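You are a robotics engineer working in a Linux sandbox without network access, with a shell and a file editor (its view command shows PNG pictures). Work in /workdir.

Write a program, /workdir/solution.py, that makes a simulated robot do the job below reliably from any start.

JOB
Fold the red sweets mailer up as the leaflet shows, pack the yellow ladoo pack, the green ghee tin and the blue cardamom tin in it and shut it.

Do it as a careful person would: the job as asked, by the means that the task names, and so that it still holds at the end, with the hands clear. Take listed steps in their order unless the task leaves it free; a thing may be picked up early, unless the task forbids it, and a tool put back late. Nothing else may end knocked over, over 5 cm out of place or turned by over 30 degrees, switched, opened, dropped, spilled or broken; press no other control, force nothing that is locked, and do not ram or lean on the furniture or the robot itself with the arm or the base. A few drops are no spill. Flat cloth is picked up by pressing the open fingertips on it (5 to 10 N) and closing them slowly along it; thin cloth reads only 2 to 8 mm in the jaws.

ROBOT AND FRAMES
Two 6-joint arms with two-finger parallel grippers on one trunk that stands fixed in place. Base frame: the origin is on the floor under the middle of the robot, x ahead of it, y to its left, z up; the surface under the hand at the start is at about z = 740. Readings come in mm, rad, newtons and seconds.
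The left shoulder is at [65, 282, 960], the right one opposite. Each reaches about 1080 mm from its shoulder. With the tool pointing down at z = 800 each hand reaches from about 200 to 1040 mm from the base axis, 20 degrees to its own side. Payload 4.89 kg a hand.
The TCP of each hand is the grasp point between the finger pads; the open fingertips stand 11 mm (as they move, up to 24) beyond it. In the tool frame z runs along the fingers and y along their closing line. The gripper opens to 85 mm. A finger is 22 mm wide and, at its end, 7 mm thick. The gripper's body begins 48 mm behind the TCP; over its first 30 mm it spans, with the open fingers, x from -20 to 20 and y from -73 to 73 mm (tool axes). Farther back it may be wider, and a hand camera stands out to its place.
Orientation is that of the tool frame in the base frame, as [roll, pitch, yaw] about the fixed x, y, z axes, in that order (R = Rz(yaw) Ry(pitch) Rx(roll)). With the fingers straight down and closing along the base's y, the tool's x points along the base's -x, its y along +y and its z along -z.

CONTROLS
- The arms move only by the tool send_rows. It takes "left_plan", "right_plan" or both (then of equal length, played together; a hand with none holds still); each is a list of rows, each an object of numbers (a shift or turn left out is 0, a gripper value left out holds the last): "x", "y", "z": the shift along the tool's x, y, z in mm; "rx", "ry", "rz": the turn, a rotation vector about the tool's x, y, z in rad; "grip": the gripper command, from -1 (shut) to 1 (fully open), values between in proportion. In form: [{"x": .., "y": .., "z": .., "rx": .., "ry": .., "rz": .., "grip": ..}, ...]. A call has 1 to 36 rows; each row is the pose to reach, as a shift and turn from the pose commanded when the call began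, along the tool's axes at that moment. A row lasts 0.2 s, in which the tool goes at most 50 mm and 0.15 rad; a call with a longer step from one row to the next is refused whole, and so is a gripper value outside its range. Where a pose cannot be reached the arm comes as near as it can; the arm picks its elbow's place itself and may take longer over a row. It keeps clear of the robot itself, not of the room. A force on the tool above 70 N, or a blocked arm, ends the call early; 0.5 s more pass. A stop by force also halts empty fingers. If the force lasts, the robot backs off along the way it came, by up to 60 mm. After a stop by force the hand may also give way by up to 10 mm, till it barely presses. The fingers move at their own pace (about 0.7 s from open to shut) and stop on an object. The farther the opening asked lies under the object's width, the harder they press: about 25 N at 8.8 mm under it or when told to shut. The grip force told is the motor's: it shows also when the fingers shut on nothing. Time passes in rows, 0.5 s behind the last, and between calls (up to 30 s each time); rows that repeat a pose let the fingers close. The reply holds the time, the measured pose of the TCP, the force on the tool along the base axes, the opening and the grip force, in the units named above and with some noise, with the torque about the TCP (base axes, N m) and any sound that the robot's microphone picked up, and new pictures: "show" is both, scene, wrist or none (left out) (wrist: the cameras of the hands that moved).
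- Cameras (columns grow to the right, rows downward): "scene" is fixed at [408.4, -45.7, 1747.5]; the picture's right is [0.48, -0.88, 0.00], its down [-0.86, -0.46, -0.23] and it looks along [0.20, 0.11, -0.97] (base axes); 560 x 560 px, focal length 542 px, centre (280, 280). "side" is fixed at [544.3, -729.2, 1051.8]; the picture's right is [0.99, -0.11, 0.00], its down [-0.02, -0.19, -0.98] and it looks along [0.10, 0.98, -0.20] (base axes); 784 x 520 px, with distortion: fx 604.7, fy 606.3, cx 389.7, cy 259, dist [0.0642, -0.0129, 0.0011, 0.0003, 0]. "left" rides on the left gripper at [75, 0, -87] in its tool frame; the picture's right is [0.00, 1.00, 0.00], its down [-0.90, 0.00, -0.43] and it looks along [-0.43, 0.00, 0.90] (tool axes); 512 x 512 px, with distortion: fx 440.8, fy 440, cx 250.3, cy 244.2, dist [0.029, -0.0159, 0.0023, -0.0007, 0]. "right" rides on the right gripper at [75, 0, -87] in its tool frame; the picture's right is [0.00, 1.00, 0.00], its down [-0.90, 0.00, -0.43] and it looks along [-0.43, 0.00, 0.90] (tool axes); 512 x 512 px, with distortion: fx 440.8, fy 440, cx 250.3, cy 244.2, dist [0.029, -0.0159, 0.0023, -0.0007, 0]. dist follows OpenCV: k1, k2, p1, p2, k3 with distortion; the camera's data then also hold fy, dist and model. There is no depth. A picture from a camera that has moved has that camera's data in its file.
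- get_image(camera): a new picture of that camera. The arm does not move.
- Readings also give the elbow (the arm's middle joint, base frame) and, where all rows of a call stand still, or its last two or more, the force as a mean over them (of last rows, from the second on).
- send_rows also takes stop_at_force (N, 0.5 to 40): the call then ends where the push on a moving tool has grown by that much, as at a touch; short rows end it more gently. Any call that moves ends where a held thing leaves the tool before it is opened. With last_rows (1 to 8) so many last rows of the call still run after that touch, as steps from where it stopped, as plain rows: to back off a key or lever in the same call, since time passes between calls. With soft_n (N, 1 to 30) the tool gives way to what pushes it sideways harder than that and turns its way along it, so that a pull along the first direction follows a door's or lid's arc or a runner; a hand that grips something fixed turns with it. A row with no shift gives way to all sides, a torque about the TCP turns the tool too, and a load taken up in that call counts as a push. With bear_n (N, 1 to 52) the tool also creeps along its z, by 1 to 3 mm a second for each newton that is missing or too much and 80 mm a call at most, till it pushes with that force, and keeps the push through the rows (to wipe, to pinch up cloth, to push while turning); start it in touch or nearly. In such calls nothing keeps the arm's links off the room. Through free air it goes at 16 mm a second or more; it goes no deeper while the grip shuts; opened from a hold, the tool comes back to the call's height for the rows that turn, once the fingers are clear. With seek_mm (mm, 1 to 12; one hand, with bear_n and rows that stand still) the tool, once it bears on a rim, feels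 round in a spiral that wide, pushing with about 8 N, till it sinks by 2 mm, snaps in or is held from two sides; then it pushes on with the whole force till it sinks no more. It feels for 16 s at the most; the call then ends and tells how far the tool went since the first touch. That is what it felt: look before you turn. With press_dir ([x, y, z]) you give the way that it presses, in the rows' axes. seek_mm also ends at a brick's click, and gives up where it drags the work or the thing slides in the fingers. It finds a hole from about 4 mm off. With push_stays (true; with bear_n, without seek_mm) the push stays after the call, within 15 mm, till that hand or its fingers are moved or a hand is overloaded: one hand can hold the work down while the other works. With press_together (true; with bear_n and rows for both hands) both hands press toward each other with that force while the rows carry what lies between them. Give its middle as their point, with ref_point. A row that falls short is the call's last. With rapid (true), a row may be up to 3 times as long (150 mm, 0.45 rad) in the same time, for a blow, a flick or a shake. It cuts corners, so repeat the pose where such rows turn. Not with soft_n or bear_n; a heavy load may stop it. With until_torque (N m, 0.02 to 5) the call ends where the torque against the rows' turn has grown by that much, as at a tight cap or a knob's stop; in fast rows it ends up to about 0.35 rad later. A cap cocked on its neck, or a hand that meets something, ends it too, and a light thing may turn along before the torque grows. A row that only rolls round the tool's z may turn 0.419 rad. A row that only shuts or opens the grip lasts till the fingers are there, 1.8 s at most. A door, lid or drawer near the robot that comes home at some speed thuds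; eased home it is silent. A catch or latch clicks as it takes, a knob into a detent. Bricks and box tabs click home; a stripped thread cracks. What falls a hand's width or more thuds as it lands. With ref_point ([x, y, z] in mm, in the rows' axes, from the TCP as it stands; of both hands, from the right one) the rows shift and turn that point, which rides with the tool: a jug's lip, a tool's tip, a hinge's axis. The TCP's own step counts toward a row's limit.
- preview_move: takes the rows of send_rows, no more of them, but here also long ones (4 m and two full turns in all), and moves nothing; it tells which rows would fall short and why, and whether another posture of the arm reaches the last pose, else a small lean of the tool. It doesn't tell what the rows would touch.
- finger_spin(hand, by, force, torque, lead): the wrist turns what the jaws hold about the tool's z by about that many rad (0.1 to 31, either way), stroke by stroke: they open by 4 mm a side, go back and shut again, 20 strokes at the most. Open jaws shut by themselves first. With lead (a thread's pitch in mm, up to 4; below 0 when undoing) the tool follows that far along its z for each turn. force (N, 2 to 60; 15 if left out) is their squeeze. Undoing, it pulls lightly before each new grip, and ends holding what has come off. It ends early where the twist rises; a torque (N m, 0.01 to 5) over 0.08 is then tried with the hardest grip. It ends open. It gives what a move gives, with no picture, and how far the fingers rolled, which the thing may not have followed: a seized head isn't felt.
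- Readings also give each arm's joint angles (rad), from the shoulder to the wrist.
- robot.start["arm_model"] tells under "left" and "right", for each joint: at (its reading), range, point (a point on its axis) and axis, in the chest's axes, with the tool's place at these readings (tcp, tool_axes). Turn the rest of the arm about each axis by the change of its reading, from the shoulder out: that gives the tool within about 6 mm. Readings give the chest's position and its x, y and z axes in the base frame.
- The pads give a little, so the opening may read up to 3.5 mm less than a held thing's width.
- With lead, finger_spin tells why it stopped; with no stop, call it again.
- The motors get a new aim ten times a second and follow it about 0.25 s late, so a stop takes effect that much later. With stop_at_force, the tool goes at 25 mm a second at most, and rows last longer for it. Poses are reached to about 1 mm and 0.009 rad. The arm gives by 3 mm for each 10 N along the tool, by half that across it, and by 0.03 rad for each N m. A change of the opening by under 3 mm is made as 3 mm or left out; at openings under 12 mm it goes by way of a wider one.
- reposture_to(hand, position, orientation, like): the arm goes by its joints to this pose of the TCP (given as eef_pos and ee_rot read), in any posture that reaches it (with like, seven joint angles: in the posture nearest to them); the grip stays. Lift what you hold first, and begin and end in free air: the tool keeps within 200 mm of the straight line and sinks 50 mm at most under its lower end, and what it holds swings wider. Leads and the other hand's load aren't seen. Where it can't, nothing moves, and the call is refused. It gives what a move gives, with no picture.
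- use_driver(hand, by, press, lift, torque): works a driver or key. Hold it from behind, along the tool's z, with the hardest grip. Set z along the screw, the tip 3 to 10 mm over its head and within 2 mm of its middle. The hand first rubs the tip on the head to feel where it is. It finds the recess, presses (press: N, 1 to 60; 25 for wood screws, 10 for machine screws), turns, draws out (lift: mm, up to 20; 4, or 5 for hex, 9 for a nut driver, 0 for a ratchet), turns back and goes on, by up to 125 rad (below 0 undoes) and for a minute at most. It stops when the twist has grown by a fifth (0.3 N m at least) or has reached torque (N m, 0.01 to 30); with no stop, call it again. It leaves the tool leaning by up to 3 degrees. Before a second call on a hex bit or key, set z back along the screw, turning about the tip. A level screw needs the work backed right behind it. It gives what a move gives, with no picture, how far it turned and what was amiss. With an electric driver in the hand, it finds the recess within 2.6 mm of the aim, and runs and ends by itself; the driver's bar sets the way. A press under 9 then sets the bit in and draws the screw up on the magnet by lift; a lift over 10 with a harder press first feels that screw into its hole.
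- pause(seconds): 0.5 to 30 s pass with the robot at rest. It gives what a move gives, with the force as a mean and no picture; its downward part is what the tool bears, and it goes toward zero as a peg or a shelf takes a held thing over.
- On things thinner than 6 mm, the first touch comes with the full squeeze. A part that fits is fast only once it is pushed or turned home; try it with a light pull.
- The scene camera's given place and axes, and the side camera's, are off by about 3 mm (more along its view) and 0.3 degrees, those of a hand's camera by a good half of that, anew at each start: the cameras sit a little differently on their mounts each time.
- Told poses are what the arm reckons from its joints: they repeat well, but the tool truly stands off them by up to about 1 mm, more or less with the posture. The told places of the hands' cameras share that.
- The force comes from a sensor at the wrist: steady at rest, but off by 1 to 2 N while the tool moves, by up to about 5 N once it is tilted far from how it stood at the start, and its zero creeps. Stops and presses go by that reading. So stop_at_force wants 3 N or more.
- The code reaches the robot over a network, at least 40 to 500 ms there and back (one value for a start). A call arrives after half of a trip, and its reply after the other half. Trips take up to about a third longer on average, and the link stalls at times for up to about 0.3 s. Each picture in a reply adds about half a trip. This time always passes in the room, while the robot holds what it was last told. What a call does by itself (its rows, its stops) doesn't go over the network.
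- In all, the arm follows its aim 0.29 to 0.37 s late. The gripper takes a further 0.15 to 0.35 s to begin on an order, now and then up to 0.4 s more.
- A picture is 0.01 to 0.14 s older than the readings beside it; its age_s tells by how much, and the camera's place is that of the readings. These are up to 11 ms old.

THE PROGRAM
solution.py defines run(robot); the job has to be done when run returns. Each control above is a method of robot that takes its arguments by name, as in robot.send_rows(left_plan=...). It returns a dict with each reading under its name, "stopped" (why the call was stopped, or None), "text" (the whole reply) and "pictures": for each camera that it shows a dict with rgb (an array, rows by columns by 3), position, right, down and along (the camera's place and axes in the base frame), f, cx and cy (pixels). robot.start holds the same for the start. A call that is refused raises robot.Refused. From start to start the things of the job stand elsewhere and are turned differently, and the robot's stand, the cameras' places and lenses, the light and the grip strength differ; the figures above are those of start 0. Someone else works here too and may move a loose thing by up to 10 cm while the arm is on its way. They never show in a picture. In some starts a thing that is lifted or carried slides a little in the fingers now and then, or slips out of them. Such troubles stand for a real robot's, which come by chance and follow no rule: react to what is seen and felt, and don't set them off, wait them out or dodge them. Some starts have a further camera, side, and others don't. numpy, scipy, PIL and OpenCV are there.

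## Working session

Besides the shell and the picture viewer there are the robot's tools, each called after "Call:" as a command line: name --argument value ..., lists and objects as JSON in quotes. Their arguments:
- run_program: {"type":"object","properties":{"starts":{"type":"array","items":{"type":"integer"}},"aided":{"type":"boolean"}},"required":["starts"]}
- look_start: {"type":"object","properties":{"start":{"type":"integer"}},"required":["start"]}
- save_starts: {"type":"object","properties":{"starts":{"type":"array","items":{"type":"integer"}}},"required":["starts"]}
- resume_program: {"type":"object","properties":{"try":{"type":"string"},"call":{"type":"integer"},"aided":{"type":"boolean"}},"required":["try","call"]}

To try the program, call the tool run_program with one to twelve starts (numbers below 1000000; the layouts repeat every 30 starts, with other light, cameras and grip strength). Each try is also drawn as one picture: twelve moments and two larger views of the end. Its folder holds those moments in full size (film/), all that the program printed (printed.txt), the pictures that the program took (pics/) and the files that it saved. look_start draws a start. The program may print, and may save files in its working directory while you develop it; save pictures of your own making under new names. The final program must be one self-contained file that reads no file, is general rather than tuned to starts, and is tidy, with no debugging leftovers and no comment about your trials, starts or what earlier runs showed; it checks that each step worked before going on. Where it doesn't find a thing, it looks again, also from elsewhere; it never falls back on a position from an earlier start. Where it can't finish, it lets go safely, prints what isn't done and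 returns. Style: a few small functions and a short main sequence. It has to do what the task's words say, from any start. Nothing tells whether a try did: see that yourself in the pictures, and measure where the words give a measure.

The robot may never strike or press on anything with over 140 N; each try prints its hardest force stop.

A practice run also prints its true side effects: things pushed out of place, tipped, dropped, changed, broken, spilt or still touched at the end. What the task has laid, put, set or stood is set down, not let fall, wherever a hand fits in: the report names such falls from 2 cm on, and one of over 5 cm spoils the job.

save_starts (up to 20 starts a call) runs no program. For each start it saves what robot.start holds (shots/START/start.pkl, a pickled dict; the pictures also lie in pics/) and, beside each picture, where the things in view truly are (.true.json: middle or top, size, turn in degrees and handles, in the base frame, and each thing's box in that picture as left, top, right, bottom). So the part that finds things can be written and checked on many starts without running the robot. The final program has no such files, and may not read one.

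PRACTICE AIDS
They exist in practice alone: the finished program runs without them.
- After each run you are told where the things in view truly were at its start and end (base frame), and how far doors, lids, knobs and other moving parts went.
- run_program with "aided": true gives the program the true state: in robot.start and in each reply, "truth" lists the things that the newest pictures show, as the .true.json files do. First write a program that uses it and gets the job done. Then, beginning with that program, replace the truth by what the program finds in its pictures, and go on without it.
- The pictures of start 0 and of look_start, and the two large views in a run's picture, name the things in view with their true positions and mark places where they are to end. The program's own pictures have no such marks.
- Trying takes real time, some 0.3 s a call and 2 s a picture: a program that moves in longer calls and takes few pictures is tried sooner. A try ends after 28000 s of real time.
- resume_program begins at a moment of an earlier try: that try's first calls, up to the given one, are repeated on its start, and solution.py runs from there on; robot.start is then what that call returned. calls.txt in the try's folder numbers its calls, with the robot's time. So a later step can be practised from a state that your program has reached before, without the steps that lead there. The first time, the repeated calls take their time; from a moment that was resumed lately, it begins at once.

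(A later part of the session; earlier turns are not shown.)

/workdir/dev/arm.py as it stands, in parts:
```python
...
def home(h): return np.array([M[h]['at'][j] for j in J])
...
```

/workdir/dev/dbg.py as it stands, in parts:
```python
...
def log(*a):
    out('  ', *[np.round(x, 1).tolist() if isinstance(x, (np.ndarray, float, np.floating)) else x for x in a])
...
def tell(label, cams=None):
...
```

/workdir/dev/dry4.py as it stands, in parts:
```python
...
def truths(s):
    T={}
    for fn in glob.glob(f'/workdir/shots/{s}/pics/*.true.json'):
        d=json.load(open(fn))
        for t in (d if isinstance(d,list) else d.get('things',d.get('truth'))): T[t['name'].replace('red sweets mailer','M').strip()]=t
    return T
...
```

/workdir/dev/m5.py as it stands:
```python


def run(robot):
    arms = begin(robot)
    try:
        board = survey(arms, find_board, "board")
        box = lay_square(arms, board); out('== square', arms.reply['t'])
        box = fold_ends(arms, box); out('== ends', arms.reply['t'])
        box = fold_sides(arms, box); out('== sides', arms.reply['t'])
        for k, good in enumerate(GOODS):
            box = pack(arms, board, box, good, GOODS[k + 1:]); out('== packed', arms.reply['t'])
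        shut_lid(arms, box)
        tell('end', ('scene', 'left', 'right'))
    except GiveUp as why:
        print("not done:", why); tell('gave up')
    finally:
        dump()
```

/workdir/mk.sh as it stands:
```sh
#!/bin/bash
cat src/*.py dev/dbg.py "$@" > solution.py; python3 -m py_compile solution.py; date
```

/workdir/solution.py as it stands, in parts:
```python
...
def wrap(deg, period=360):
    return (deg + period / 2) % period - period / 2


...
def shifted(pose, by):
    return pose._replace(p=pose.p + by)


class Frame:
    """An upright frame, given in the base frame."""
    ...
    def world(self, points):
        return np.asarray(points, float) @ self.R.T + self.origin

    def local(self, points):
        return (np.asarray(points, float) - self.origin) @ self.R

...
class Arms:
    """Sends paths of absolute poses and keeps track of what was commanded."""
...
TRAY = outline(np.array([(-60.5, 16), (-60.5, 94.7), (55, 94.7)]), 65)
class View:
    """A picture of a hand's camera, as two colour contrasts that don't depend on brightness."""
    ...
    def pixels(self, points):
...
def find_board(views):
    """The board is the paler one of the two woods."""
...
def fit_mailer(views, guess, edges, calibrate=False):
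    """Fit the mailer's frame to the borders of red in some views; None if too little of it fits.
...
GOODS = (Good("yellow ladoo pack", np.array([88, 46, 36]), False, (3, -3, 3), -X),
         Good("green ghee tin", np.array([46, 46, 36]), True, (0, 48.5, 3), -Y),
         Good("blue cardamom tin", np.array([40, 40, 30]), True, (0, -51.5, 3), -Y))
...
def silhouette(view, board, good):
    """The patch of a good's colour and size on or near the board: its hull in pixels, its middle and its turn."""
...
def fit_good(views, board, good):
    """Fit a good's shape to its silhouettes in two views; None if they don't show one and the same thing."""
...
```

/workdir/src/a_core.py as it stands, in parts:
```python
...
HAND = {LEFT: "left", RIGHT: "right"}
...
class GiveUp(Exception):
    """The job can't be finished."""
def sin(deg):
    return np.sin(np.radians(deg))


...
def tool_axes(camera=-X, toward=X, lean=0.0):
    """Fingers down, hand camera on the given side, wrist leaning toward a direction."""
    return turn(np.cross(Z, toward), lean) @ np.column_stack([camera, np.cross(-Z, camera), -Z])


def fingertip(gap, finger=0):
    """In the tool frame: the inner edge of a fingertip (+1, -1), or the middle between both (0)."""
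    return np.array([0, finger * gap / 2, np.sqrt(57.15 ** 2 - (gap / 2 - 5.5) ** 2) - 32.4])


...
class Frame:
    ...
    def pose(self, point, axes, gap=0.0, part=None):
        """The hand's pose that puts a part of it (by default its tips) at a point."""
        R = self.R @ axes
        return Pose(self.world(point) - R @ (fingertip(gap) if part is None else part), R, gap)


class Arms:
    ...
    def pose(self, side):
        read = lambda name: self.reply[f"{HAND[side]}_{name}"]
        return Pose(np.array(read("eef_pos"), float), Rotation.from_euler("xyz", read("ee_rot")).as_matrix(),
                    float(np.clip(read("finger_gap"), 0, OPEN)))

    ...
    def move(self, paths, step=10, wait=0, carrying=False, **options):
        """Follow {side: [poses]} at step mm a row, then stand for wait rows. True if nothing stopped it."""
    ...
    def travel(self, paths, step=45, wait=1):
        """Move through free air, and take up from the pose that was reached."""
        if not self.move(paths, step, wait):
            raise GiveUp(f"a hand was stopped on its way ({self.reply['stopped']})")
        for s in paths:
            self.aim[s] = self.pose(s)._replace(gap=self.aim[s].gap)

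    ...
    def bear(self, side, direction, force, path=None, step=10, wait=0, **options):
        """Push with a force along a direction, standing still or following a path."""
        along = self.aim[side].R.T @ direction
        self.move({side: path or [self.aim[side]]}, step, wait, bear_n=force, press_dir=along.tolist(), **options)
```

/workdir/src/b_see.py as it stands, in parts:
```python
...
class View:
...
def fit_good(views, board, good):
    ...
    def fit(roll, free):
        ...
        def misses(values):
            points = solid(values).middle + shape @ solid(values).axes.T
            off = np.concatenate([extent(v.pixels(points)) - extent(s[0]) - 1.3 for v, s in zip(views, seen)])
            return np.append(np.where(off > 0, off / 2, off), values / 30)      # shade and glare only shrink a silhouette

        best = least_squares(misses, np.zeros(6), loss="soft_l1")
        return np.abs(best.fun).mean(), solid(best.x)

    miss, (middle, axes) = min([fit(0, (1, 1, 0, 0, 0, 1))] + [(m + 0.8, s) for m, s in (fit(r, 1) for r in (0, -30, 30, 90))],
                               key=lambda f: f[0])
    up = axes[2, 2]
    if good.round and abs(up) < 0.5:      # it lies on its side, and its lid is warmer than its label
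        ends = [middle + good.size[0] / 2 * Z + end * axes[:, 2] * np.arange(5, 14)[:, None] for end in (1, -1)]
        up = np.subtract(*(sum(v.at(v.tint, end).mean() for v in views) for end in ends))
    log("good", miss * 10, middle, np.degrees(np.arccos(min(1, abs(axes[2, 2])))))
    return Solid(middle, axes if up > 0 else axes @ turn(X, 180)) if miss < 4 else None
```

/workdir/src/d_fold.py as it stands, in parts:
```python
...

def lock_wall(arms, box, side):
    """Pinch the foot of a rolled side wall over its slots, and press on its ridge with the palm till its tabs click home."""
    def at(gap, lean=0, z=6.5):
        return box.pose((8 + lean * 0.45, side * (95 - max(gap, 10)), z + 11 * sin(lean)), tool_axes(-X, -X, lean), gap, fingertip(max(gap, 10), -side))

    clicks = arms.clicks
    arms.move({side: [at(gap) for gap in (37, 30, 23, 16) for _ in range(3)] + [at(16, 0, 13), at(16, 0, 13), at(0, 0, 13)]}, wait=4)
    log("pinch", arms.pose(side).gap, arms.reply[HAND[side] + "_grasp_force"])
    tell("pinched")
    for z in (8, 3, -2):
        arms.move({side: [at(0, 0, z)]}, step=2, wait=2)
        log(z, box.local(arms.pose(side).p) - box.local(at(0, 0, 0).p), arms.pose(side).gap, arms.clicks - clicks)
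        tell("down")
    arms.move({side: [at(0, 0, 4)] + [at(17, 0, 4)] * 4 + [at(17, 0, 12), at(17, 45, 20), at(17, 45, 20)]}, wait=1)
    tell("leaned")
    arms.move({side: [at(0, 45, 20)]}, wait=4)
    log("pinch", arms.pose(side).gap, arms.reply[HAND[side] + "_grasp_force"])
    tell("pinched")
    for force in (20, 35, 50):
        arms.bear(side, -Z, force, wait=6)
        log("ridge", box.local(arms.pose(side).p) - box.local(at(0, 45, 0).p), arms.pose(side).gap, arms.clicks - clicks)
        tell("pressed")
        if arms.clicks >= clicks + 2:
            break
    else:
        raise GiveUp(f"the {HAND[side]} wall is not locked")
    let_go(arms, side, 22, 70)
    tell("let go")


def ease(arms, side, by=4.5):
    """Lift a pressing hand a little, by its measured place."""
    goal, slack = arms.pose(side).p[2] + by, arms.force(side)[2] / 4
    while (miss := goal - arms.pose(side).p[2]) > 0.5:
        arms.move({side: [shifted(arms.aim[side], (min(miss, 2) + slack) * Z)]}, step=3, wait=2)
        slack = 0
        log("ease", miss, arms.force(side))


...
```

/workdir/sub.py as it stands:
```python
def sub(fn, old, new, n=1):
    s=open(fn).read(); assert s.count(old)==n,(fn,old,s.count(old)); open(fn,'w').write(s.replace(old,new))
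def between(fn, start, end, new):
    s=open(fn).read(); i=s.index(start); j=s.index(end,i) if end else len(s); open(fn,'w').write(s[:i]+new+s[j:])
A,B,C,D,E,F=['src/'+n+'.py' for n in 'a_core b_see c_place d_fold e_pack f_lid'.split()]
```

```bash
cd /workdir && cut -c1-220 runs/051_start5/log.txt | head -120; ls runs/051_start5; cat dev/dry6.py | head -80
```

```text
   ease 4.5 [1.9, 2.2, 8.7]
   ease 4.0 [0.6, 1.0, 6.3]
   ease 3.3 [0.3, 0.8, 4.4]
   ease 2.1 [0.2, 0.6, 4.3]
   pinch 10.4 15.1
[219] pinched: M[476,136,758] y-80.0 t3 bw=87 lfe=90 liw=121 low=90 lwt=58 rbe=92 rfe=97 row=3 | L[-1,2,-2] R[0,0,6]
   8 [0.6, 0.1, 7.1] 10.0 0
[221] down: M[476,135,756] y-80.0 t1 bw=87 lfe=90 liw=120 low=90 lwt=60 rbe=92 rfe=97 | L[-1,1,-1] R[1,1,6]
   3 [0.0, -0.5, 2.5] 9.6 0
[223] down: M[476,134,754] y-80.0 t0 bw=87 lfe=90 liw=119 low=90 lwt=60 rbe=92 rfe=97 | L[-1,2,0] R[1,1,5]
   -2 [0.0, -0.5, 2.5] 9.6 0
[225] down: M[476,134,753] y-80.0 t0 bw=87 lfe=90 liw=119 low=90 lwt=60 rbe=92 rfe=97 | L[-4,1,14] R[1,1,5]
[227] leaned: M[477,134,753] y-80.0 t0 bw=87 lfe=90 liw=122 low=90 lwt=48 rbe=92 rfe=97 | L[-1,-3,0] R[0,1,5]
   pinch 9.2 20.8
[229] pinched: M[477,135,754] y-80.0 t0 bw=87 lfe=90 liw=121 low=90 lwt=58 rbe=91 rfe=96 | L[-2,-4,-1] R[0,1,5]
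   ridge [0.1, -0.3, 18.2] 9.6 0
[231] pressed: M[477,135,753] y-80.0 t0 bw=87 lfe=90 liw=119 low=90 lwt=61 rbe=91 rfe=96 | L[-1,-1,17] R[0,1,5]
   ridge [0.0, -0.2, 16.1] 9.6 0
[233] pressed: M[477,135,753] y-80.0 t0 bw=87 lfe=90 liw=104 low=90 lwt=76 rbe=91 rfe=96 | L[0,0,32] R[1,1,4]
   msg[234]: heard: click, click
   ridge [-0.8, -0.1, 12.6] 10.0 2
[235] pressed: M[477,135,753] y-80.0 t0 bw=88 lfe=90 liw=87 low=90 lwt=93 rbe=91 rfe=96 | L[2,-1,46] R[0,1,4]
[238] let go: M[476,135,753] y-80.0 t0 fw=89 lfe=90 liw=86 low=90 lwt=93 rbe=90 rfe=96 | L[-1,-3,-2] R[0,1,4]
   fit 97.4 [41.9, 33.1]
   [246] Frame((475.0,135.4,752),10.25) error -1.0 0.4 0.2
   loosen 5.1 [-0.3, 2.2, -0.0]
[254] lifted: M[476,135,753] y-80.0 t0 bw=88 fw=89 lfe=90 liw=86 low=90 lwt=93 rbe=90 rfe=96 riw=16 rwt=33 | L[0,1,27] R[2,-4,2]
[257] loose: M[476,135,753] y-80.0 t0 bw=88 fw=89 lfe=90 liw=86 low=90 lwt=93 rfe=96 riw=3 rwt=13 | L[0,1,28] R[0,1,0]
[259] hooked: M[476,135,753] y-80.0 t0 bw=88 fw=89 lfe=90 liw=86 low=90 lwt=93 rbe=90 rfe=96 riw=12 row=11 rwt=29 | L[0,0,27] R[0,-1,0]
   gap 3.2
[261] pinched: M[476,135,753] y-80.0 t0 bw=88 fw=89 lfe=90 liw=86 low=90 lwt=93 rbe=90 rfe=96 riw=19 row=13 rwt=32 | L[0,0,27] R[-1,5,-1]
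[263] 45: M[476,135,753] y-80.0 t0 bw=88 fw=89 lfe=90 liw=86 low=90 lwt=93 rbe=90 riw=12 row=46 rwt=24 | L[0,0,27] R[0,0,-2]
[265] 87: M[476,135,753] y-80.0 t0 bw=88 fw=89 lfe=90 liw=86 low=90 lwt=93 rfe=96 riw=3 row=88 rwt=10 | L[0,0,27] R[0,-2,-3]
[271] 70: M[476,135,753] y-80.0 t0 bw=88 fw=89 lfe=90 liw=86 low=90 lwt=93 rbe=90 rfe=96 riw=19 row=90 rwt=45 | L[1,0,27] R[-1,0,2]
[273] low: M[476,135,753] y-80.0 t0 fw=89 lfe=90 liw=86 low=90 lwt=93 rbe=91 rfe=94 riw=46 row=90 rwt=99 | L[0,0,27] R[0,-2,6]
   pinch 9.2 20.4
[275] pinched: M[476,135,753] y-80.0 t0 fw=89 lfe=90 liw=86 low=90 lwt=93 rbe=90 rfe=90 riw=109 row=90 rwt=71 | L[0,1,27] R[-1,-2,-4]
   8 [-0.2, -0.8, 12.2] 9.2 0
[277] down: M[476,135,753] y-80.0 t0 fw=89 lfe=90 liw=86 low=90 lwt=93 rbe=90 rfe=90 riw=109 row=90 rwt=72 | L[1,1,27] R[-3,-4,7]
   3 [-0.1, -0.7, 12.0] 9.2 0
[279] down: M[476,135,753] y-80.0 t0 fw=89 lfe=90 liw=86 low=90 lwt=93 rbe=90 rfe=90 riw=106 row=90 rwt=74 | L[1,1,26] R[-6,-6,19]
   msg[280]: heard: click, click
   -2 [0.6, -0.7, 8.4] 9.2 2
[281] down: M[476,135,753] y-80.0 t0 fw=89 lfe=90 liw=86 low=90 lwt=93 rbe=90 rfe=90 riw=100 row=90 rwt=80 | L[1,1,26] R[-5,-6,23]
[283] leaned: M[476,136,753] y-80.0 t0 fw=89 lfe=90 liw=86 low=90 lwt=93 rbe=90 rfe=90 riw=99 row=90 rwt=81 | L[1,2,28] R[2,-1,-1]
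   pinch 9.6 20.9
[285] pinched: M[476,136,753] y-80.0 t0 fw=89 lfe=90 liw=86 low=90 lwt=93 rbe=90 rfe=90 riw=99 row=90 rwt=81 | L[1,3,27] R[3,-2,1]
   ridge [0.2, -0.3, 20.3] 9.6 2
[287] pressed: M[476,136,753] y-80.0 t0 fw=89 lfe=90 liw=86 low=90 lwt=93 rbe=90 rfe=90 riw=99 row=90 rwt=81 | L[2,3,26] R[3,-3,17]
[290] let go: M[476,136,753] y-80.0 t0 bw=89 fw=89 lfe=90 liw=86 low=90 lwt=93 rbe=90 rfe=90 riw=98 row=90 rwt=81 | L[1,3,27] R[2,0,-1]
   fit 96.9 [24.0, 38.0]
   [294] Frame((477.7,136.8,752),10.45) error 1.7 0.8 0.4
   good 20.3 [606.9, -159.0, 770.0] 0.0
   gap 45.6
[306] over: M[476,136,753] y-80.0 t0 bw=89 fw=89 lfe=90 liw=86 low=90 lwt=93 lid=-17 rbe=90 rfe=90 riw=98 row=90 | L[0,0,0] R[0,1,-1]
   down [0.6, -0.2, 0.3] [0.3, 0.8, 0.3]
[311] put: M[476,136,753] y-80.0 t0 bw=89 fw=89 lfe=90 liw=86 low=90 lwt=93 lid=-17 rbe=90 rfe=90 riw=98 row=90 | L[0,0,0] R[0,1,0]
   fit 100.0 [26.0, 38.0]
   [314] Frame((478.3,137.0,752),10.11) error 2.3 1.0 0.1
   covered 30.4
== packed 631.5
   good 15.6 [513.3, -211.4, 770.0] 0.0
   gap 45.2
[326] over: M[476,136,753] y-80.0 t0 bw=89 fw=89 lfe=90 liw=86 low=90 lwt=93 lid=-17 riw=98 row=90 rwt=81 | L[0,1,0] R[0,1,-1]
   down [0.4, -0.7, 0.6] [0.5, 1.1, 0.3]
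[331] put: M[477,136,753] y-80.0 t0 bw=89 fw=89 lfe=90 liw=86 low=90 lwt=93 lid=-17 rbe=90 riw=98 row=90 rwt=81 | L[0,0,0] R[0,1,0]
   fit 98.4 [25.0, 38.0]
   [334] Frame((479.0,137.6,752),9.93) error 2.0 1.6 -0.1
   covered 0.0
== packed 677.5
   good 28.9 [432.8, -297.5, 755.2] 14.5
   good 29.3 [432.7, -297.6, 755.5] 14.1
   gap 38.8
[353] over: M[477,136,753] y-80.0 t0 bw=89 fw=89 lfe=90 liw=86 low=90 lwt=93 lid=-17 rfe=90 rwt=81 | L[0,0,0] R[0,1,0]
   down [-0.4, -0.1, 1.1] [0.0, 0.7, 0.0]
[358] put: M[477,136,753] y-80.0 t0 bw=89 fw=89 lfe=90 liw=86 low=90 lwt=93 lid=-17 rfe=90 rwt=81 | L[0,0,0] R[0,0,0]
   good 28.1 [429.1, -252.5, 767.0] 0.0
   gap 39.2
[370] over: M[477,136,753] y-80.0 t0 bw=89 fw=89 liw=86 lwt=93 lid=-17 rbe=90 rfe=90 riw=98 row=90 | L[0,0,0] R[0,0,-1]
   down [0.2, 0.1, -0.2] [0.6, 0.7, 0.5]
[375] put: M[477,136,753] y-80.0 t0 bw=89 fw=89 liw=86 lwt=93 lid=-17 rbe=90 rfe=90 riw=98 row=90 | L[0,0,0] R[0,1,-1]
   fit 100.0 [26.0, 38.0]
   [378] Frame((479.0,137.5,752),9.92) error 2.0 1.5 -0.1
   covered 55.0
== packed 781.3
   fit 98.4 [25.0, 38.0]
   [382] Frame((480.3,136.5,752),10.02) error 3.3 0.5 0.0
   gap 9.6
[385] pinched: M[477,136,753] y-80.0 t0 bw=89 fw=89 liw=87 low=90 lwt=93 lid=-17 rfe=90 riw=98 rwt=81 | L[-1,1,1] R[0,1,0]
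[387] slid: M[550,120,754] y-90.0 t0 bw=89 fw=89 liw=87 low=90 lwt=93 lid=-17 riw=98 rwt=81 | L[-1,0,0] R[0,1,0]
   fit 98.4 [25.0, 38.0]
   [392] Frame((553.3,119.3,752),-0.48) error 3.3 -0.7 -0.5
   gap 2.8
[396] pinched: M[550,120,753] y-90.0 t0 bw=89 lwt=92 lid=-20 rbe=90 rfe=90 riw=98 row=90 rwt=81 | L[-1,1,2] R[0,1,0]
[398] 104: M[564,119,754] y-91.0 t0 bw=89 fw=89 liw=87 low=90 lwt=92 lid=-15 riw=98 rwt=81 tf=100 | L[0,-8,4] R[0,1,0]
[400] off: M[564,119,753] y-91.0 t0 bw=90 lwt=92 lid=-18 rbe=90 rfe=90 riw=98 row=90 rwt=81 tf=52 | L[0,-2,-1] R[0,0,0]
   fit 75.0 [14.0, 34.0]
   fit 100.0 [23.0, 38.0]
   [406] Frame((567.9,118.6,752),-0.46) error 3.9 -0.4 0.5
   gap 3.2 3.2
[410] pinched: M[567,119,753] y-91.0 t0 liw=87 low=90 lwt=92 rbe=90 riw=98 row=90 rwt=81 tf=52 | L[1,0,1] R[0,0,0]
[412] rolled: M[569,120,753] y-91.0 t0 liw=87 llw=97 low=90 lwt=92 lid=-2 rbe=90 riw=98 rlw=95 row=90 rwt=81 tf=52 | L[-1,0,0] R[1,-2,0]
[414] sunk: M[570,119,753] y-91.0 t0 liw=87 llw=96 low=90 lwt=92 lid=40 rfe=90 riw=98 rlw=95 row=90 rwt=81 tf=52 | L[-1,-4,0] R[3,-1,2]
[417] R off: M[569,119,753] y-92.0 t0 fw=90 liw=87 llw=97 low=90 lwt=92 lid=40 rfe=90 rlw=88 row=90 rwt=81 tf=52 | L[-1,-4,1] R[3,-1,-1]
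[420] R on top: M[569,119,753] y-92.0 t0 fw=90 liw=87 llw=96 low=90 lwt=92 lid=40 rfe=90 riw=98 rlw=88 rwt=81 tf=52 | L[-2,-5,0] R[-2,2,1]
[423] L off: M[568,118,753] y-91.0 t0 bw=91 fw=90 liw=87 llw=87 low=90 lwt=92 lid=39 riw=98 rlw=88 rwt=81 tf=56 | L[-1,-5,-1] R[-2,1,2]
[427] backstop: M[567,118,753] y-91.0 t0 bw=91 fw=90 liw=87 llw=88 low=90 lwt=92 lid=51 rbe=90 rlw=88 rwt=81 tf=65 | L[2,1,2] R[0,1,2]
   msg[428]: stopped in row 13 (right hand): the held thing left the tool; the commanded pose is now the measured one
[429] 114: M[570,118,753] y-90.0 t0 bw=91 fw=90 liw=87 llw=88 low=90 lwt=92 lid=52 rfe=90 rlw=88 rwt=81 tf=116 | L[4,1,1] R[-1,0,2]
[431] 70: M[571,118,753] y-90.0 t0 bw=91 fw=90 liw=87 llw=88 lwt=92 lid=68 rfe=90 riw=98 rlw=88 rwt=81 tf=119 | L[4,1,1] R[0,-1,2]
[433] open: M[568,117,753] y-90.0 t0 bw=91 fw=90 liw=87 llw=89 low=90 lwt=92 lid=71 rfe=90 rlw=89 rwt=81 tf=103 | L[2,1,2] R[0,1,2]
[435] 86: M[568,117,753] y-90.0 t0 bw=91 fw=90 llw=89 lwt=92 lid=84 rfe=90 riw=98 rlw=89 rwt=81 tf=95 | L[2,2,2] R[0,0,3]
[437] home: M[568,117,753] y-90.0 t0 bw=91 fw=89 llw=89 lid=91 rfe=90 riw=98 rlw=89 row=90 rwt=81 tf=88 | L[2,1,2] R[0,0,5]
[441] end: M[568,117,753] y-90.0 t0 liw=87 llw=89 low=90 lwt=92 lid=91 rbe=90 rfe=90 riw=98 rlw=89 row=90 rwt=81 tf=88 | L[0,0,0] R[0,1,0]
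mounts {-1: [0.26, 1.4, -6.92, 0.57, -0.53, 0.58], 1: [-0.52, 0.93, -2.72, -1.37, -0.37, -0.14]}
calls.txt
film
film.png
kept.pkl
log.txt
pics
printed.txt
solution.py
"""whole program, dry, with stubbed vision: python3 -m dev.dry6 starts..."""
import sys; sys.path.insert(0,'/workdir')
import numpy as np, solution as S, pickle
from dev import dry
from dev.dry4 import truths
O={k:getattr(S,k) for k in ('slide_blank','put','slide_tray','take')}
class V:
    red=None
    def at(s,*a): return np.zeros(1)
def go(s):
    T=truths(s); dry.START=pickle.load(open(f'/workdir/shots/{s}/start.pkl','rb'))
    if 'pale packing board' not in T: return
    b=T['pale packing board']; board=S.Frame((*b['centre'][:2],752),S.wrap(b['yaw']+90,180))
    st={'box':S.Frame((*T['M']['centre'][:2],752),T['M']['yaw']+90),'n':0,'moves':[]}
    G={}
    for g in S.GOODS:
        t=T[g.name]; G[g.name]=S.Solid(np.array(t['centre'],float),S.turn(S.X,t['tilt'])@S.turn(S.Z,t['yaw']))
    S.Arms.look=lambda *a:V(); S.find_board=lambda v:board; S.find_blank=lambda v:st['box']; S.fit_mailer=lambda *a,**k:st['box']
    S.silhouette=lambda v,b,g:(0,G[g.name].middle,0); S.fit_good=lambda v,b,g:G[g.name]; S.holds=lambda *a:True
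    S.keep=S.compare=S.dump=S.out=lambda *a:None
    def slide(arms,a,b): O['slide_blank'](arms,a,b); st['box']=S.plan_stroke(a,b)[0][-1]; st['n']+=1
    def tray(arms,a,b): O['slide_tray'](arms,a,b); st['box']=b
    def put(arms,g,held,fr,pl):
        O['put'](arms,g,held,fr,pl); new=S.Solid(fr.world(pl+g.size[2]/2*S.Z),fr.R)
        if fr is board: st['moves'].append(f"{g.name.split()[1]}{np.round(board.local(G[g.name].middle)[:2]).astype(int).tolist()}>{np.round(pl[:2]).astype(int).tolist()}")
        G[g.name]=new; return True
    S.slide_blank=slide; S.put=put; S.slide_tray=tray
    t0=S.Arms.touch
    S.Arms.touch=lambda self,side,way,force=3,step=1.5:(self.move({side:[S.shifted(self.aim[side],way)]},step) and False) if force==5 else t0(self,side,way,force,step)
    res=dry.dry(*board.origin[:2],0,0,0,show=False); S.Arms.touch=t0
    print(s,board.origin[:2],'strokes',st['n'],*st['moves'])
    for k,v in res.items():
        v=[x for x in v if float(x.split('=')[1].split('(')[0])<LIM]
        if v: print('      ',k,*v)
LIM=30
for s in (map(int,sys.argv[1:]) if sys.argv[1:] else range(30)): go(s)
```

```bash
cd /workdir && cat dev/tv7.py; ls dev shots | head -120
```

```text
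import pickle,numpy as np,sys,glob,cv2
sys.path.insert(0,'/workdir')
import solution as S
from dev.dry4 import truths
from PIL import Image
S.log=lambda *a:None
W=[]
for d in ['runs/044_start11','runs/044_start25','runs/044_start1']:
    sh=pickle.load(open(d+'/shots.pkl','rb')); T=truths(int(d.split('start')[1])); m=np.zeros(6)
    V=[S.View(x['pic'],m) for x in sh[-6:] if x['cam']=='right']
    t=sh[-1]['truth']['M']; S.fit_mailer(V,S.Frame((*t['centre'][:2],752),t['yaw']+90),S.FLAT,True)
    B=S.find_board([S.View(x['pic'],m) for x in sh[:2]]); g=S.GOODS[0]; t=T[g.name]; print(t)
    v=[S.View(x['pic'],m) for x in sh if x['label']==g.name][1]
    P=S.Frame((*t['centre'][:2],752),t['yaw']).world([(x*44,y*23,z) for x in(1,-1) for y in (1,-1) for z in (0,36)])
    u=v.pixels(P); c=u.mean(0).astype(int); 
    im=np.ascontiguousarray(v.picture['rgb'].copy()); cv2.polylines(im,[S.silhouette(v,B,g)[0]],True,(0,255,255),1)
    for q in u: cv2.circle(im,tuple(np.round(q).astype(int).tolist()),2,(255,0,255),-1)
    W.append(cv2.getRectSubPix(im,(300,300),tuple(map(float,c))))
Image.fromarray(np.hstack(W)).save('v/a.png')
dev:
arm.py
cam.py
crops.py
cstat.py
dbg.py
dry.py
dry4.py
dry5.py
dry6.py
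e1.py
e2.py
e3.py
e4.py
e5.py
keep.py
lib.py
m1.py
m2.py
m3.py
m4.py
m5.py
m6.py
old_lid.txt
search.py
src_v1
src_v2
tv1.py
tv2.py
tv3.py
tv4.py
tv5.py
tv6.py
tv7.py

shots:
0
1
10
11
12
13
14
15
16
17
18
19
2
20
21
22
23
24
25
26
27
28
29
3
4
5
6
7
8
9
```

```bash
cd /workdir && cat > dev/tv8.py <<'EOF'
import pickle,numpy as np,sys,glob,cv2
sys.path.insert(0,'/workdir')
import solution as S
from dev.dry4 import truths
from PIL import Image
S.log=lambda *a:print(*[np.round(x,1) if not isinstance(x,str) else x for x in a])
K=pickle.load(open('runs/051_start5/kept.pkl','rb')); T=truths(5)
b=T['pale packing board']; B=S.Frame((*b['centre'][:2],752),S.wrap(b['yaw']+90,180))
W=[]
for k in K:
    if isinstance(k['what'],str) and 'blue' in k['what']:
        g=S.GOODS[2]; V=[S.View(p,k['mount']) for p in k['pics']]
        print(k['n'],k['truth'].get(g.name)); s=S.fit_good(V,B,g); R=[]
        for v in V:
            h=S.silhouette(v,B,g)[0]; im=np.ascontiguousarray(v.picture['rgb'].copy()); cv2.polylines(im,[h],True,(0,255,255),1)
            R.append(cv2.resize(cv2.getRectSubPix(im,(200,200),tuple(map(float,h.mean(0)))),None,fx=2,fy=2))
        W.append(np.vstack(R))
Image.fromarray(np.hstack(W)).save('v/a.png')
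EOF
python3 -m dev.tv8
```

```text
340 {'name': 'blue cardamom tin', 'centre': [432.0, -302.0, 759.0], 'size': [40.0, 40.0, 30.0], 'yaw': 179.0, 'tilt': 87, 'foot_top_z': [736.0, 783.0]}
good 29.0 [ 432.8 -297.5  755.2] 14.6
348 {'name': 'blue cardamom tin', 'centre': [432.0, -302.0, 759.0], 'size': [40.0, 40.0, 30.0], 'yaw': 179.0, 'tilt': 87, 'foot_top_z': [736.0, 783.0]}
good 29.3 [ 432.7 -297.5  755.3] 14.4
364 {'name': 'blue cardamom tin', 'centre': [429.0, -255.0, 772.0], 'size': [40.0, 40.0, 30.0], 'yaw': -180.0, 'tilt': 87, 'foot_top_z': [748.0, 795.0]}
good 28.3 [ 429.1 -252.4  767. ] 0.0
```

View /workdir/v/a.png

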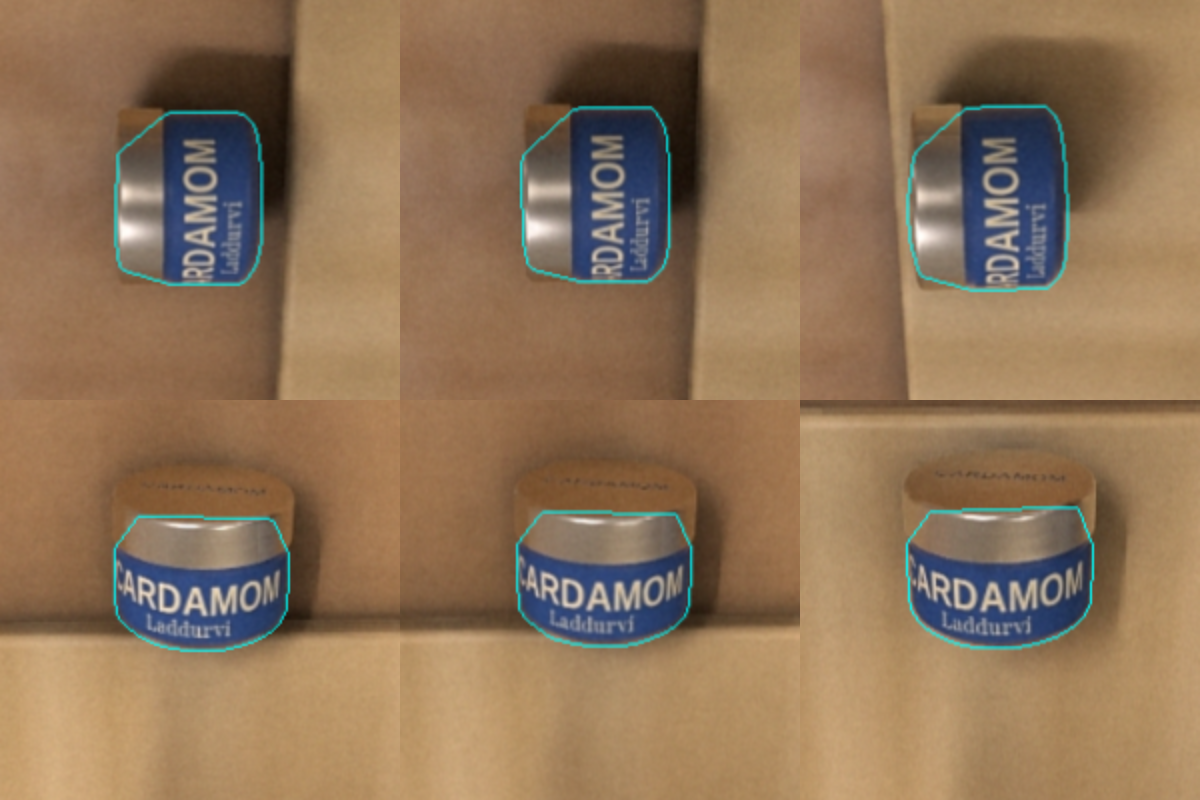

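```bash
cd /workdir && cat > dev/tv9.py <<'EOF'
import pickle,numpy as np,sys,glob,cv2
sys.path.insert(0,'/workdir')
import solution as S
from dev.dry4 import truths
S.log=lambda *a:None
g=S.GOODS[2]
def share(v,B):
    h=S.silhouette(v,B,g)[0]; m=np.zeros((512,512),'u1'); cv2.fillPoly(m,[h],1)
    return [round(float((v.warm[m>0]<t).mean()),2) for t in (-0.15,-0.3,-0.5)]
for d in sorted(glob.glob('runs/04[34]_start*')):
    try: sh=pickle.load(open(d+'/shots.pkl','rb'))
    except: continue
    T=truths(int(d.split('start')[1])); m=np.zeros(6)
    B=S.find_board([S.View(x['pic'],m) for x in sh[:2]])
    V=[S.View(x['pic'],m) for x in sh if x['label']==g.name]
    if V: print(d,T[g.name]['tilt'],[share(v,B) for v in V])
K=pickle.load(open('runs/051_start5/kept.pkl','rb')); T=truths(5)
b=T['pale packing board']; B=S.Frame((*b['centre'][:2],752),S.wrap(b['yaw']+90,180))
for k in K:
    if isinstance(k['what'],str) and 'blue' in k['what']:
        print([share(S.View(p,k['mount']),B) for p in k['pics']])
EOF
python3 -m dev.tv9; cat dev/tv6.py
```

```text
runs/043_start14 0 [[0.01, 0.0, 0.0], [0.02, 0.01, 0.0]]
runs/044_start1 0 [[0.0, 0.0, 0.0], [0.0, 0.0, 0.0]]
runs/044_start11 31 [[0.0, 0.0, 0.0], [0.16, 0.13, 0.08]]
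runs/044_start15 0 [[0.0, 0.0, 0.0], [0.01, 0.0, 0.0]]
runs/044_start21 0 [[0.01, 0.0, 0.0], [0.01, 0.0, 0.0]]
runs/044_start25 0 [[0.01, 0.0, 0.0], [0.0, 0.0, 0.0]]
runs/044_start5 87 [[0.42, 0.34, 0.26], [0.48, 0.41, 0.32]]
runs/044_start8 0 [[0.04, 0.0, 0.0], [0.01, 0.0, 0.0]]
[[0.48, 0.41, 0.32], [0.42, 0.34, 0.26]]
[[0.48, 0.41, 0.32], [0.42, 0.35, 0.26]]
[[0.47, 0.4, 0.32], [0.41, 0.34, 0.26]]
import pickle,numpy as np,sys,time,glob,cv2
sys.path.insert(0,'/workdir')
import solution as S
from dev.dry4 import truths
from scipy.optimize import least_squares
S.log=lambda *a:None
np.set_printoptions(precision=1,suppress=True,linewidth=220)
D={g.name:[] for g in S.GOODS}
for i,d in enumerate(sorted(glob.glob('runs/04[34]_start*'))):
    sh=pickle.load(open(d+'/shots.pkl','rb')); T=truths(int(d.split('start')[1])); m=np.zeros(6)
    V=[S.View(x['pic'],m) for x in sh[-6:] if x['cam']=='right']
    t=sh[-1]['truth']['M']; S.fit_mailer(V,S.Frame((*t['centre'][:2],752),t['yaw']+90),S.FLAT,True)
    sv=[S.View(x['pic'],m) for x in sh[:2]]; B=S.find_board(sv)
    for j,g in enumerate(S.GOODS):
        t=T[g.name]; V=[S.View(x['pic'],m) for x in sh if x['label']==g.name][(0 if g.round else 1):]
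        if t['tilt']<2: D[g.name].append((t,[(v,S.silhouette(v,B,g)[0]) for v in V]))
print(t)
for g in S.GOODS:
    def f(p):
        out=[]
        rim=S.AROUND if g.round else np.array([(1,1),(1,-1),(-1,1),(-1,-1)])
        sh=np.vstack([np.c_[rim*p[0]/2,0*rim[:,0]+p[2]],np.c_[rim*p[1]/2,0*rim[:,0]]]) if g.round else np.vstack([np.c_[rim*p[:2]/2,0*rim[:,0]+z] for z in (0,p[2])])
        for k,(t,vs) in enumerate(D[g.name]):
            q=p[3+3*k:6+3*k]; P=S.Frame((t['centre'][0]+q[0],t['centre'][1]+q[1],752),t['yaw']+q[2]).world(sh)
            for v,h in vs: out.append((v.pixels(P)@S.AROUND.T).max(0)-(h@S.AROUND.T).max(0))
        return np.concatenate(out+[p[3:]*0.5])
    r=least_squares(f,np.r_[g.size,np.zeros(3*len(D[g.name]))].astype(float),loss='soft_l1',f_scale=0.5)
    print(g.name,r.x[:3],np.abs(r.fun).mean().round(2),r.x[3:].reshape(-1,3)[:,:2].T)
```

```bash
cd /workdir && python3 - <<'EOF'
from sub import *
sub(B,'''    miss, (middle, axes) = min([fit(0, (1, 1, 0, 0, 0, 1))] + [(m + 0.8, s) for m, s in (fit(r, 1) for r in (0, -30, 30, 90))],
                               key=lambda f: f[0])
''','''    label = np.mean([v.warm[cv2.fillPoly(0 * v.red, [s[0]], 1) > 0].clip(-0.16, -0.15).mean() for v, s in zip(views, seen)])
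    label = np.mean([(v.warm[cv2.fillPoly(0 * v.red, [s[0]], 1) > 0] < -0.15).mean() for v, s in zip(views, seen)])
    if "blue" in good.name and label > 0.25:      # so much of the label shows only where the tin lies on its side
        miss, (middle, axes) = fit(90, (1, 1, 1, 0, 0, 1))
    else:
        tilted = [(miss + 0.8, solid) for miss, solid in (fit(roll, 1) for roll in (0, -30, 30, 90))]
        miss, (middle, axes) = min([fit(0, (1, 1, 0, 0, 0, 1))] + tilted, key=lambda f: f[0])
''')
sub(B,'''    label = np.mean([v.warm[cv2.fillPoly(0 * v.red, [s[0]], 1) > 0].clip(-0.16, -0.15).mean() for v, s in zip(views, seen)])
''','')
between(D,'def lock_wall','def ease','''def lock_wall(arms, box, side):
    """Pinch a rolled side wall low down, and press on its ridge with the palm till its tabs click home."""
    def at(gap, z, lean=0):
        width = max(gap, 10)
        spot = (8 + lean * 0.45, side * (95 - width), z + 11 * sin(lean))
        return box.pose(spot, tool_axes(-X, -X, lean), gap, fingertip(width, -side))

    clicks = arms.clicks
    arms.move({side: [at(gap, 6.5) for gap in (37, 30, 23, 16) for _ in range(3)] + [at(17, 12)]})
    for _ in range(3):
        arms.move({side: [at(17, 20, 45)] * 2 + [at(0, 20, 45)]}, wait=4)
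        tell("pinched")
        for force in (30, 50):
            arms.bear(side, -Z, force, wait=6)
        above = arms.pose(side).p[2] - at(0, 12.6, 45).p[2]
        log("ridge", above, arms.pose(side).gap, arms.clicks - clicks)
        tell("pressed")
        arms.move({side: [arms.pose(side)._replace(gap=22)]}, wait=3)
        if arms.clicks >= clicks + 2 and above < 2:
            arms.travel({side: [at(22, 70, 15)]}, step=20, wait=0)
            return tell("let go")
    raise GiveUp(f"the {HAND[side]} wall is not locked")


''')
EOF
./mk.sh dev/m5.py; python3 -m dev.tv8; time python3 -m dev.dry6 0 3 5 7 12 21
```

```text
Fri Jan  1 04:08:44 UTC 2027
340 {'name': 'blue cardamom tin', 'centre': [432.0, -302.0, 759.0], 'size': [40.0, 40.0, 30.0], 'yaw': 179.0, 'tilt': 87, 'foot_top_z': [736.0, 783.0]}
good 28.6 [ 432.4 -299.9  755.7] 90.0
348 {'name': 'blue cardamom tin', 'centre': [432.0, -302.0, 759.0], 'size': [40.0, 40.0, 30.0], 'yaw': 179.0, 'tilt': 87, 'foot_top_z': [736.0, 783.0]}
good 28.4 [ 432.3 -300.   755.9] 90.0
364 {'name': 'blue cardamom tin', 'centre': [429.0, -255.0, 772.0], 'size': [40.0, 40.0, 30.0], 'yaw': -180.0, 'tilt': 87, 'foot_top_z': [748.0, 795.0]}
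good 31.0 [ 429.4 -253.1  767.8] 90.0
not done: the left wall is not locked
0 [684. 145.] strokes 1 ghee[11, -133]>[113, -152]
       fold_ends>sight>retire arms=25(w3/link)
       fold_ends>fold_flap><lambda>>fold_over arms=23(box/link)
       fold_ends>fold_ears>fold_flap><lambda>>fold_over arms=12(link/link)
       fold_ends>tilt_lid_back arms=20(w3/link)
not done: the left wall is not locked
3 [524. 150.] strokes 1
       fold_ends>sight>retire arms=25(w3/link)
       fold_ends>fold_flap><lambda>>fold_over arms=23(box/link)
       fold_ends>fold_ears>fold_flap><lambda>>fold_over arms=12(link/link)
       fold_ends>tilt_lid_back arms=20(w3/link)
not done: the left wall is not locked
5 [522.  64.] strokes 1 ghee[-26, -212]>[-10, -274]
       fold_ends>sight>retire arms=25(w3/link)
       fold_ends>fold_flap><lambda>>fold_over arms=23(box/link)
       fold_ends>fold_ears>fold_flap><lambda>>fold_over arms=12(link/link)
       fold_ends>tilt_lid_back arms=20(w3/link)
not done: the left wall is not locked
7 [581. 198.] strokes 1 ladoo[-133, -263]>[-164, -254]
       fold_ends>sight>retire arms=25(w3/link)
       fold_ends>fold_flap><lambda>>fold_over arms=23(box/link)
       fold_ends>fold_ears>fold_flap><lambda>>fold_over arms=12(link/link)
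       fold_ends>tilt_lid_back arms=20(w3/link)
not done: the left wall is not locked
12 [524. 150.] strokes 1 ghee[18, -159]>[31, -203]
       fold_ends>sight>retire arms=25(w3/link)
       fold_ends>fold_flap><lambda>>fold_over arms=23(box/link)
       fold_ends>fold_ears>fold_flap><lambda>>fold_over arms=12(link/link)
       fold_ends>tilt_lid_back arms=20(w3/link)
not done: the left wall is not locked
21 [674. 128.] strokes 1 ladoo[63, -156]>[73, -214] ghee[-130, -203]>[-134, -214] cardamom[-84, -111]>[-84, -277]
       fold_ends>sight>retire arms=25(w3/link)
       fold_ends>fold_flap><lambda>>fold_over arms=23(box/link)
       fold_ends>fold_ears>fold_flap><lambda>>fold_over arms=12(link/link)
       fold_ends>tilt_lid_back arms=20(w3/link)
real	0m2.336s
user	0m2.268s
sys	0m0.268s
```

```bash
cd /workdir && cat >> dev/dry6.py <<'EOF'
EOF
python3 - <<'EOF'
from sub import *
sub('dev/dry6.py',"    res=dry.dry(","""    b0=S.Arms.bear
    S.Arms.bear=lambda self,side,d,force,*a,**k:self.move({side:[S.shifted(self.aim[side],-7.4*S.Z)]}) if force==50 else b0(self,side,d,force,*a,**k)
    res=dry.dry(""")
sub('dev/dry6.py',"S.Arms.touch=t0\n","S.Arms.touch=t0; S.Arms.bear=b0\n")
EOF
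python3 -m dev.dry6 3 7 21 | grep -v fold_ends
cat > dev/tv10.py <<'EOF'
import pickle,numpy as np,sys,glob,cv2
sys.path.insert(0,'/workdir')
import solution as S
from PIL import Image
S.log=lambda *a:None
K=pickle.load(open('runs/051_start5/kept.pkl','rb')); W=[]
for k in K:
    if not isinstance(k['what'],str) and k['n']>290:
        v=S.View(k['pics'][0],k['mount']); m=k['truth']['M']; box=S.Frame((*m['centre'][:2],752),m['yaw']+90)
        f=S.fit_mailer([v],box,S.TRAY); print(k['n'],m['centre'],m['yaw'],f and np.round(box.local(f.origin),1), np.round(box.local(v.picture['position'])))
        im=cv2.resize(v.picture['rgb'],None,fx=2,fy=2,interpolation=cv2.INTER_CUBIC)
        for z,c in ((0,(0,255,0)),(65,(0,255,255))):
            P=S.TRAY[:,:3].copy(); P[:,2]=z
            for q in v.pixels(box.world(P)): cv2.circle(im,tuple(np.round(q*2+.5).astype(int).tolist()),1,c,-1)
        W.append(im[100:800,150:850])
Image.fromarray(np.hstack([W[0],W[5]])).save('v/a.png')
EOF
python3 -m dev.tv10
```

```text
3 [524. 150.] strokes 1
       fold_sides>stand_wall arms=28(box/link)
       fold_sides>roll_wall arms=12(box/link)
       fold_sides>lock_wall arms=27(box/link)
       fold_sides>retire arms=25(box/link)
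       shut_lid>sink_wings arms=18(link/link)
       shut_lid>tuck_in>leave_wing arms=18(link/link)
7 [581. 198.] strokes 1 ladoo[-133, -263]>[-164, -254] ghee[-133, -361]>[-134, -305]
       fold_sides>stand_wall arms=28(box/link)
       fold_sides>roll_wall arms=12(box/link)
       fold_sides>lock_wall arms=27(box/link)
       fold_sides>retire arms=25(box/link)
       shut_lid>sink_wings arms=18(link/link)
       shut_lid>tuck_in>leave_wing arms=18(link/link)
21 [674. 128.] strokes 1 ladoo[63, -156]>[73, -214] ghee[-130, -203]>[-134, -214] cardamom[-84, -111]>[-84, -277]
       fold_sides>stand_wall arms=28(box/link)
       fold_sides>roll_wall arms=12(box/link)
       fold_sides>lock_wall arms=27(box/link)
       fold_sides>retire arms=25(box/link)
       shut_lid>sink_wings arms=18(link/link)
       shut_lid>tuck_in>leave_wing arms=18(link/link)
294 [476.0, 136.0, 753.0] -80.0 [1.9 0.4 0. ] [   1. -306.  269.]
314 [476.0, 136.0, 753.0] -80.0 [2.4 0.6 0. ] [   5. -303.  270.]
334 [477.0, 136.0, 753.0] -80.0 [2.3 1.3 0. ] [   2. -304.  269.]
378 [477.0, 136.0, 753.0] -80.0 [2.2 1.1 0. ] [   2. -303.  269.]
382 [477.0, 136.0, 753.0] -80.0 [ 3.4 -0.1  0. ] [  2. 306. 269.]
392 [550.0, 120.0, 753.0] -90.0 [ 3.3 -0.7  0. ] [  5. 305. 269.]
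404 [564.0, 119.0, 753.0] -91.0 [ 3.8 -0.6  0. ] [-14. 305. 268.]
406 [564.0, 119.0, 753.0] -91.0 [ 3.9 -0.3  0. ] [-43. 325. 269.]
```

View /workdir/v/a.png

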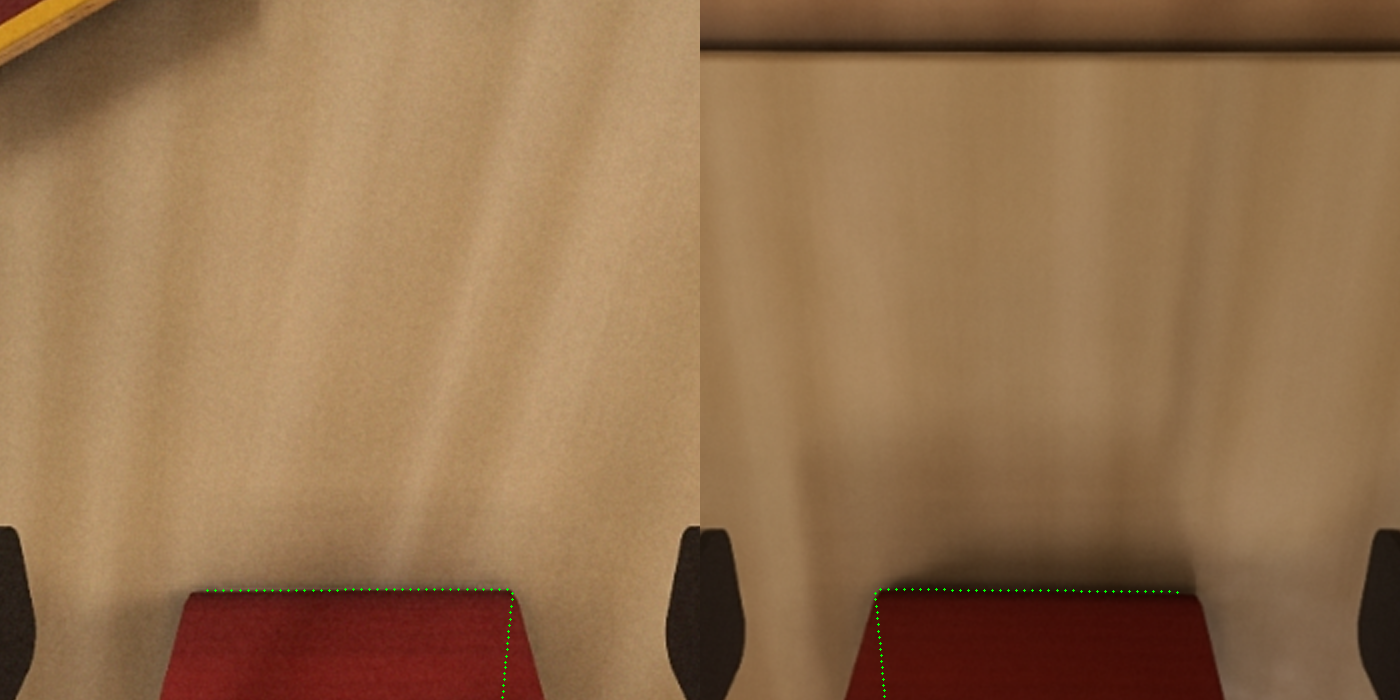

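```bash
cd /workdir && sed -i 's/im\[100:800,150:850\]/im[600:1024,250:780]/; s/np.hstack(\[W\[0\],W\[5\]\])/cv2.resize(np.hstack([W[0],W[5]]),None,fx=1.5,fy=1.5)/' dev/tv10.py && python3 -m dev.tv10 >/dev/null
```

```text
(no output)
```

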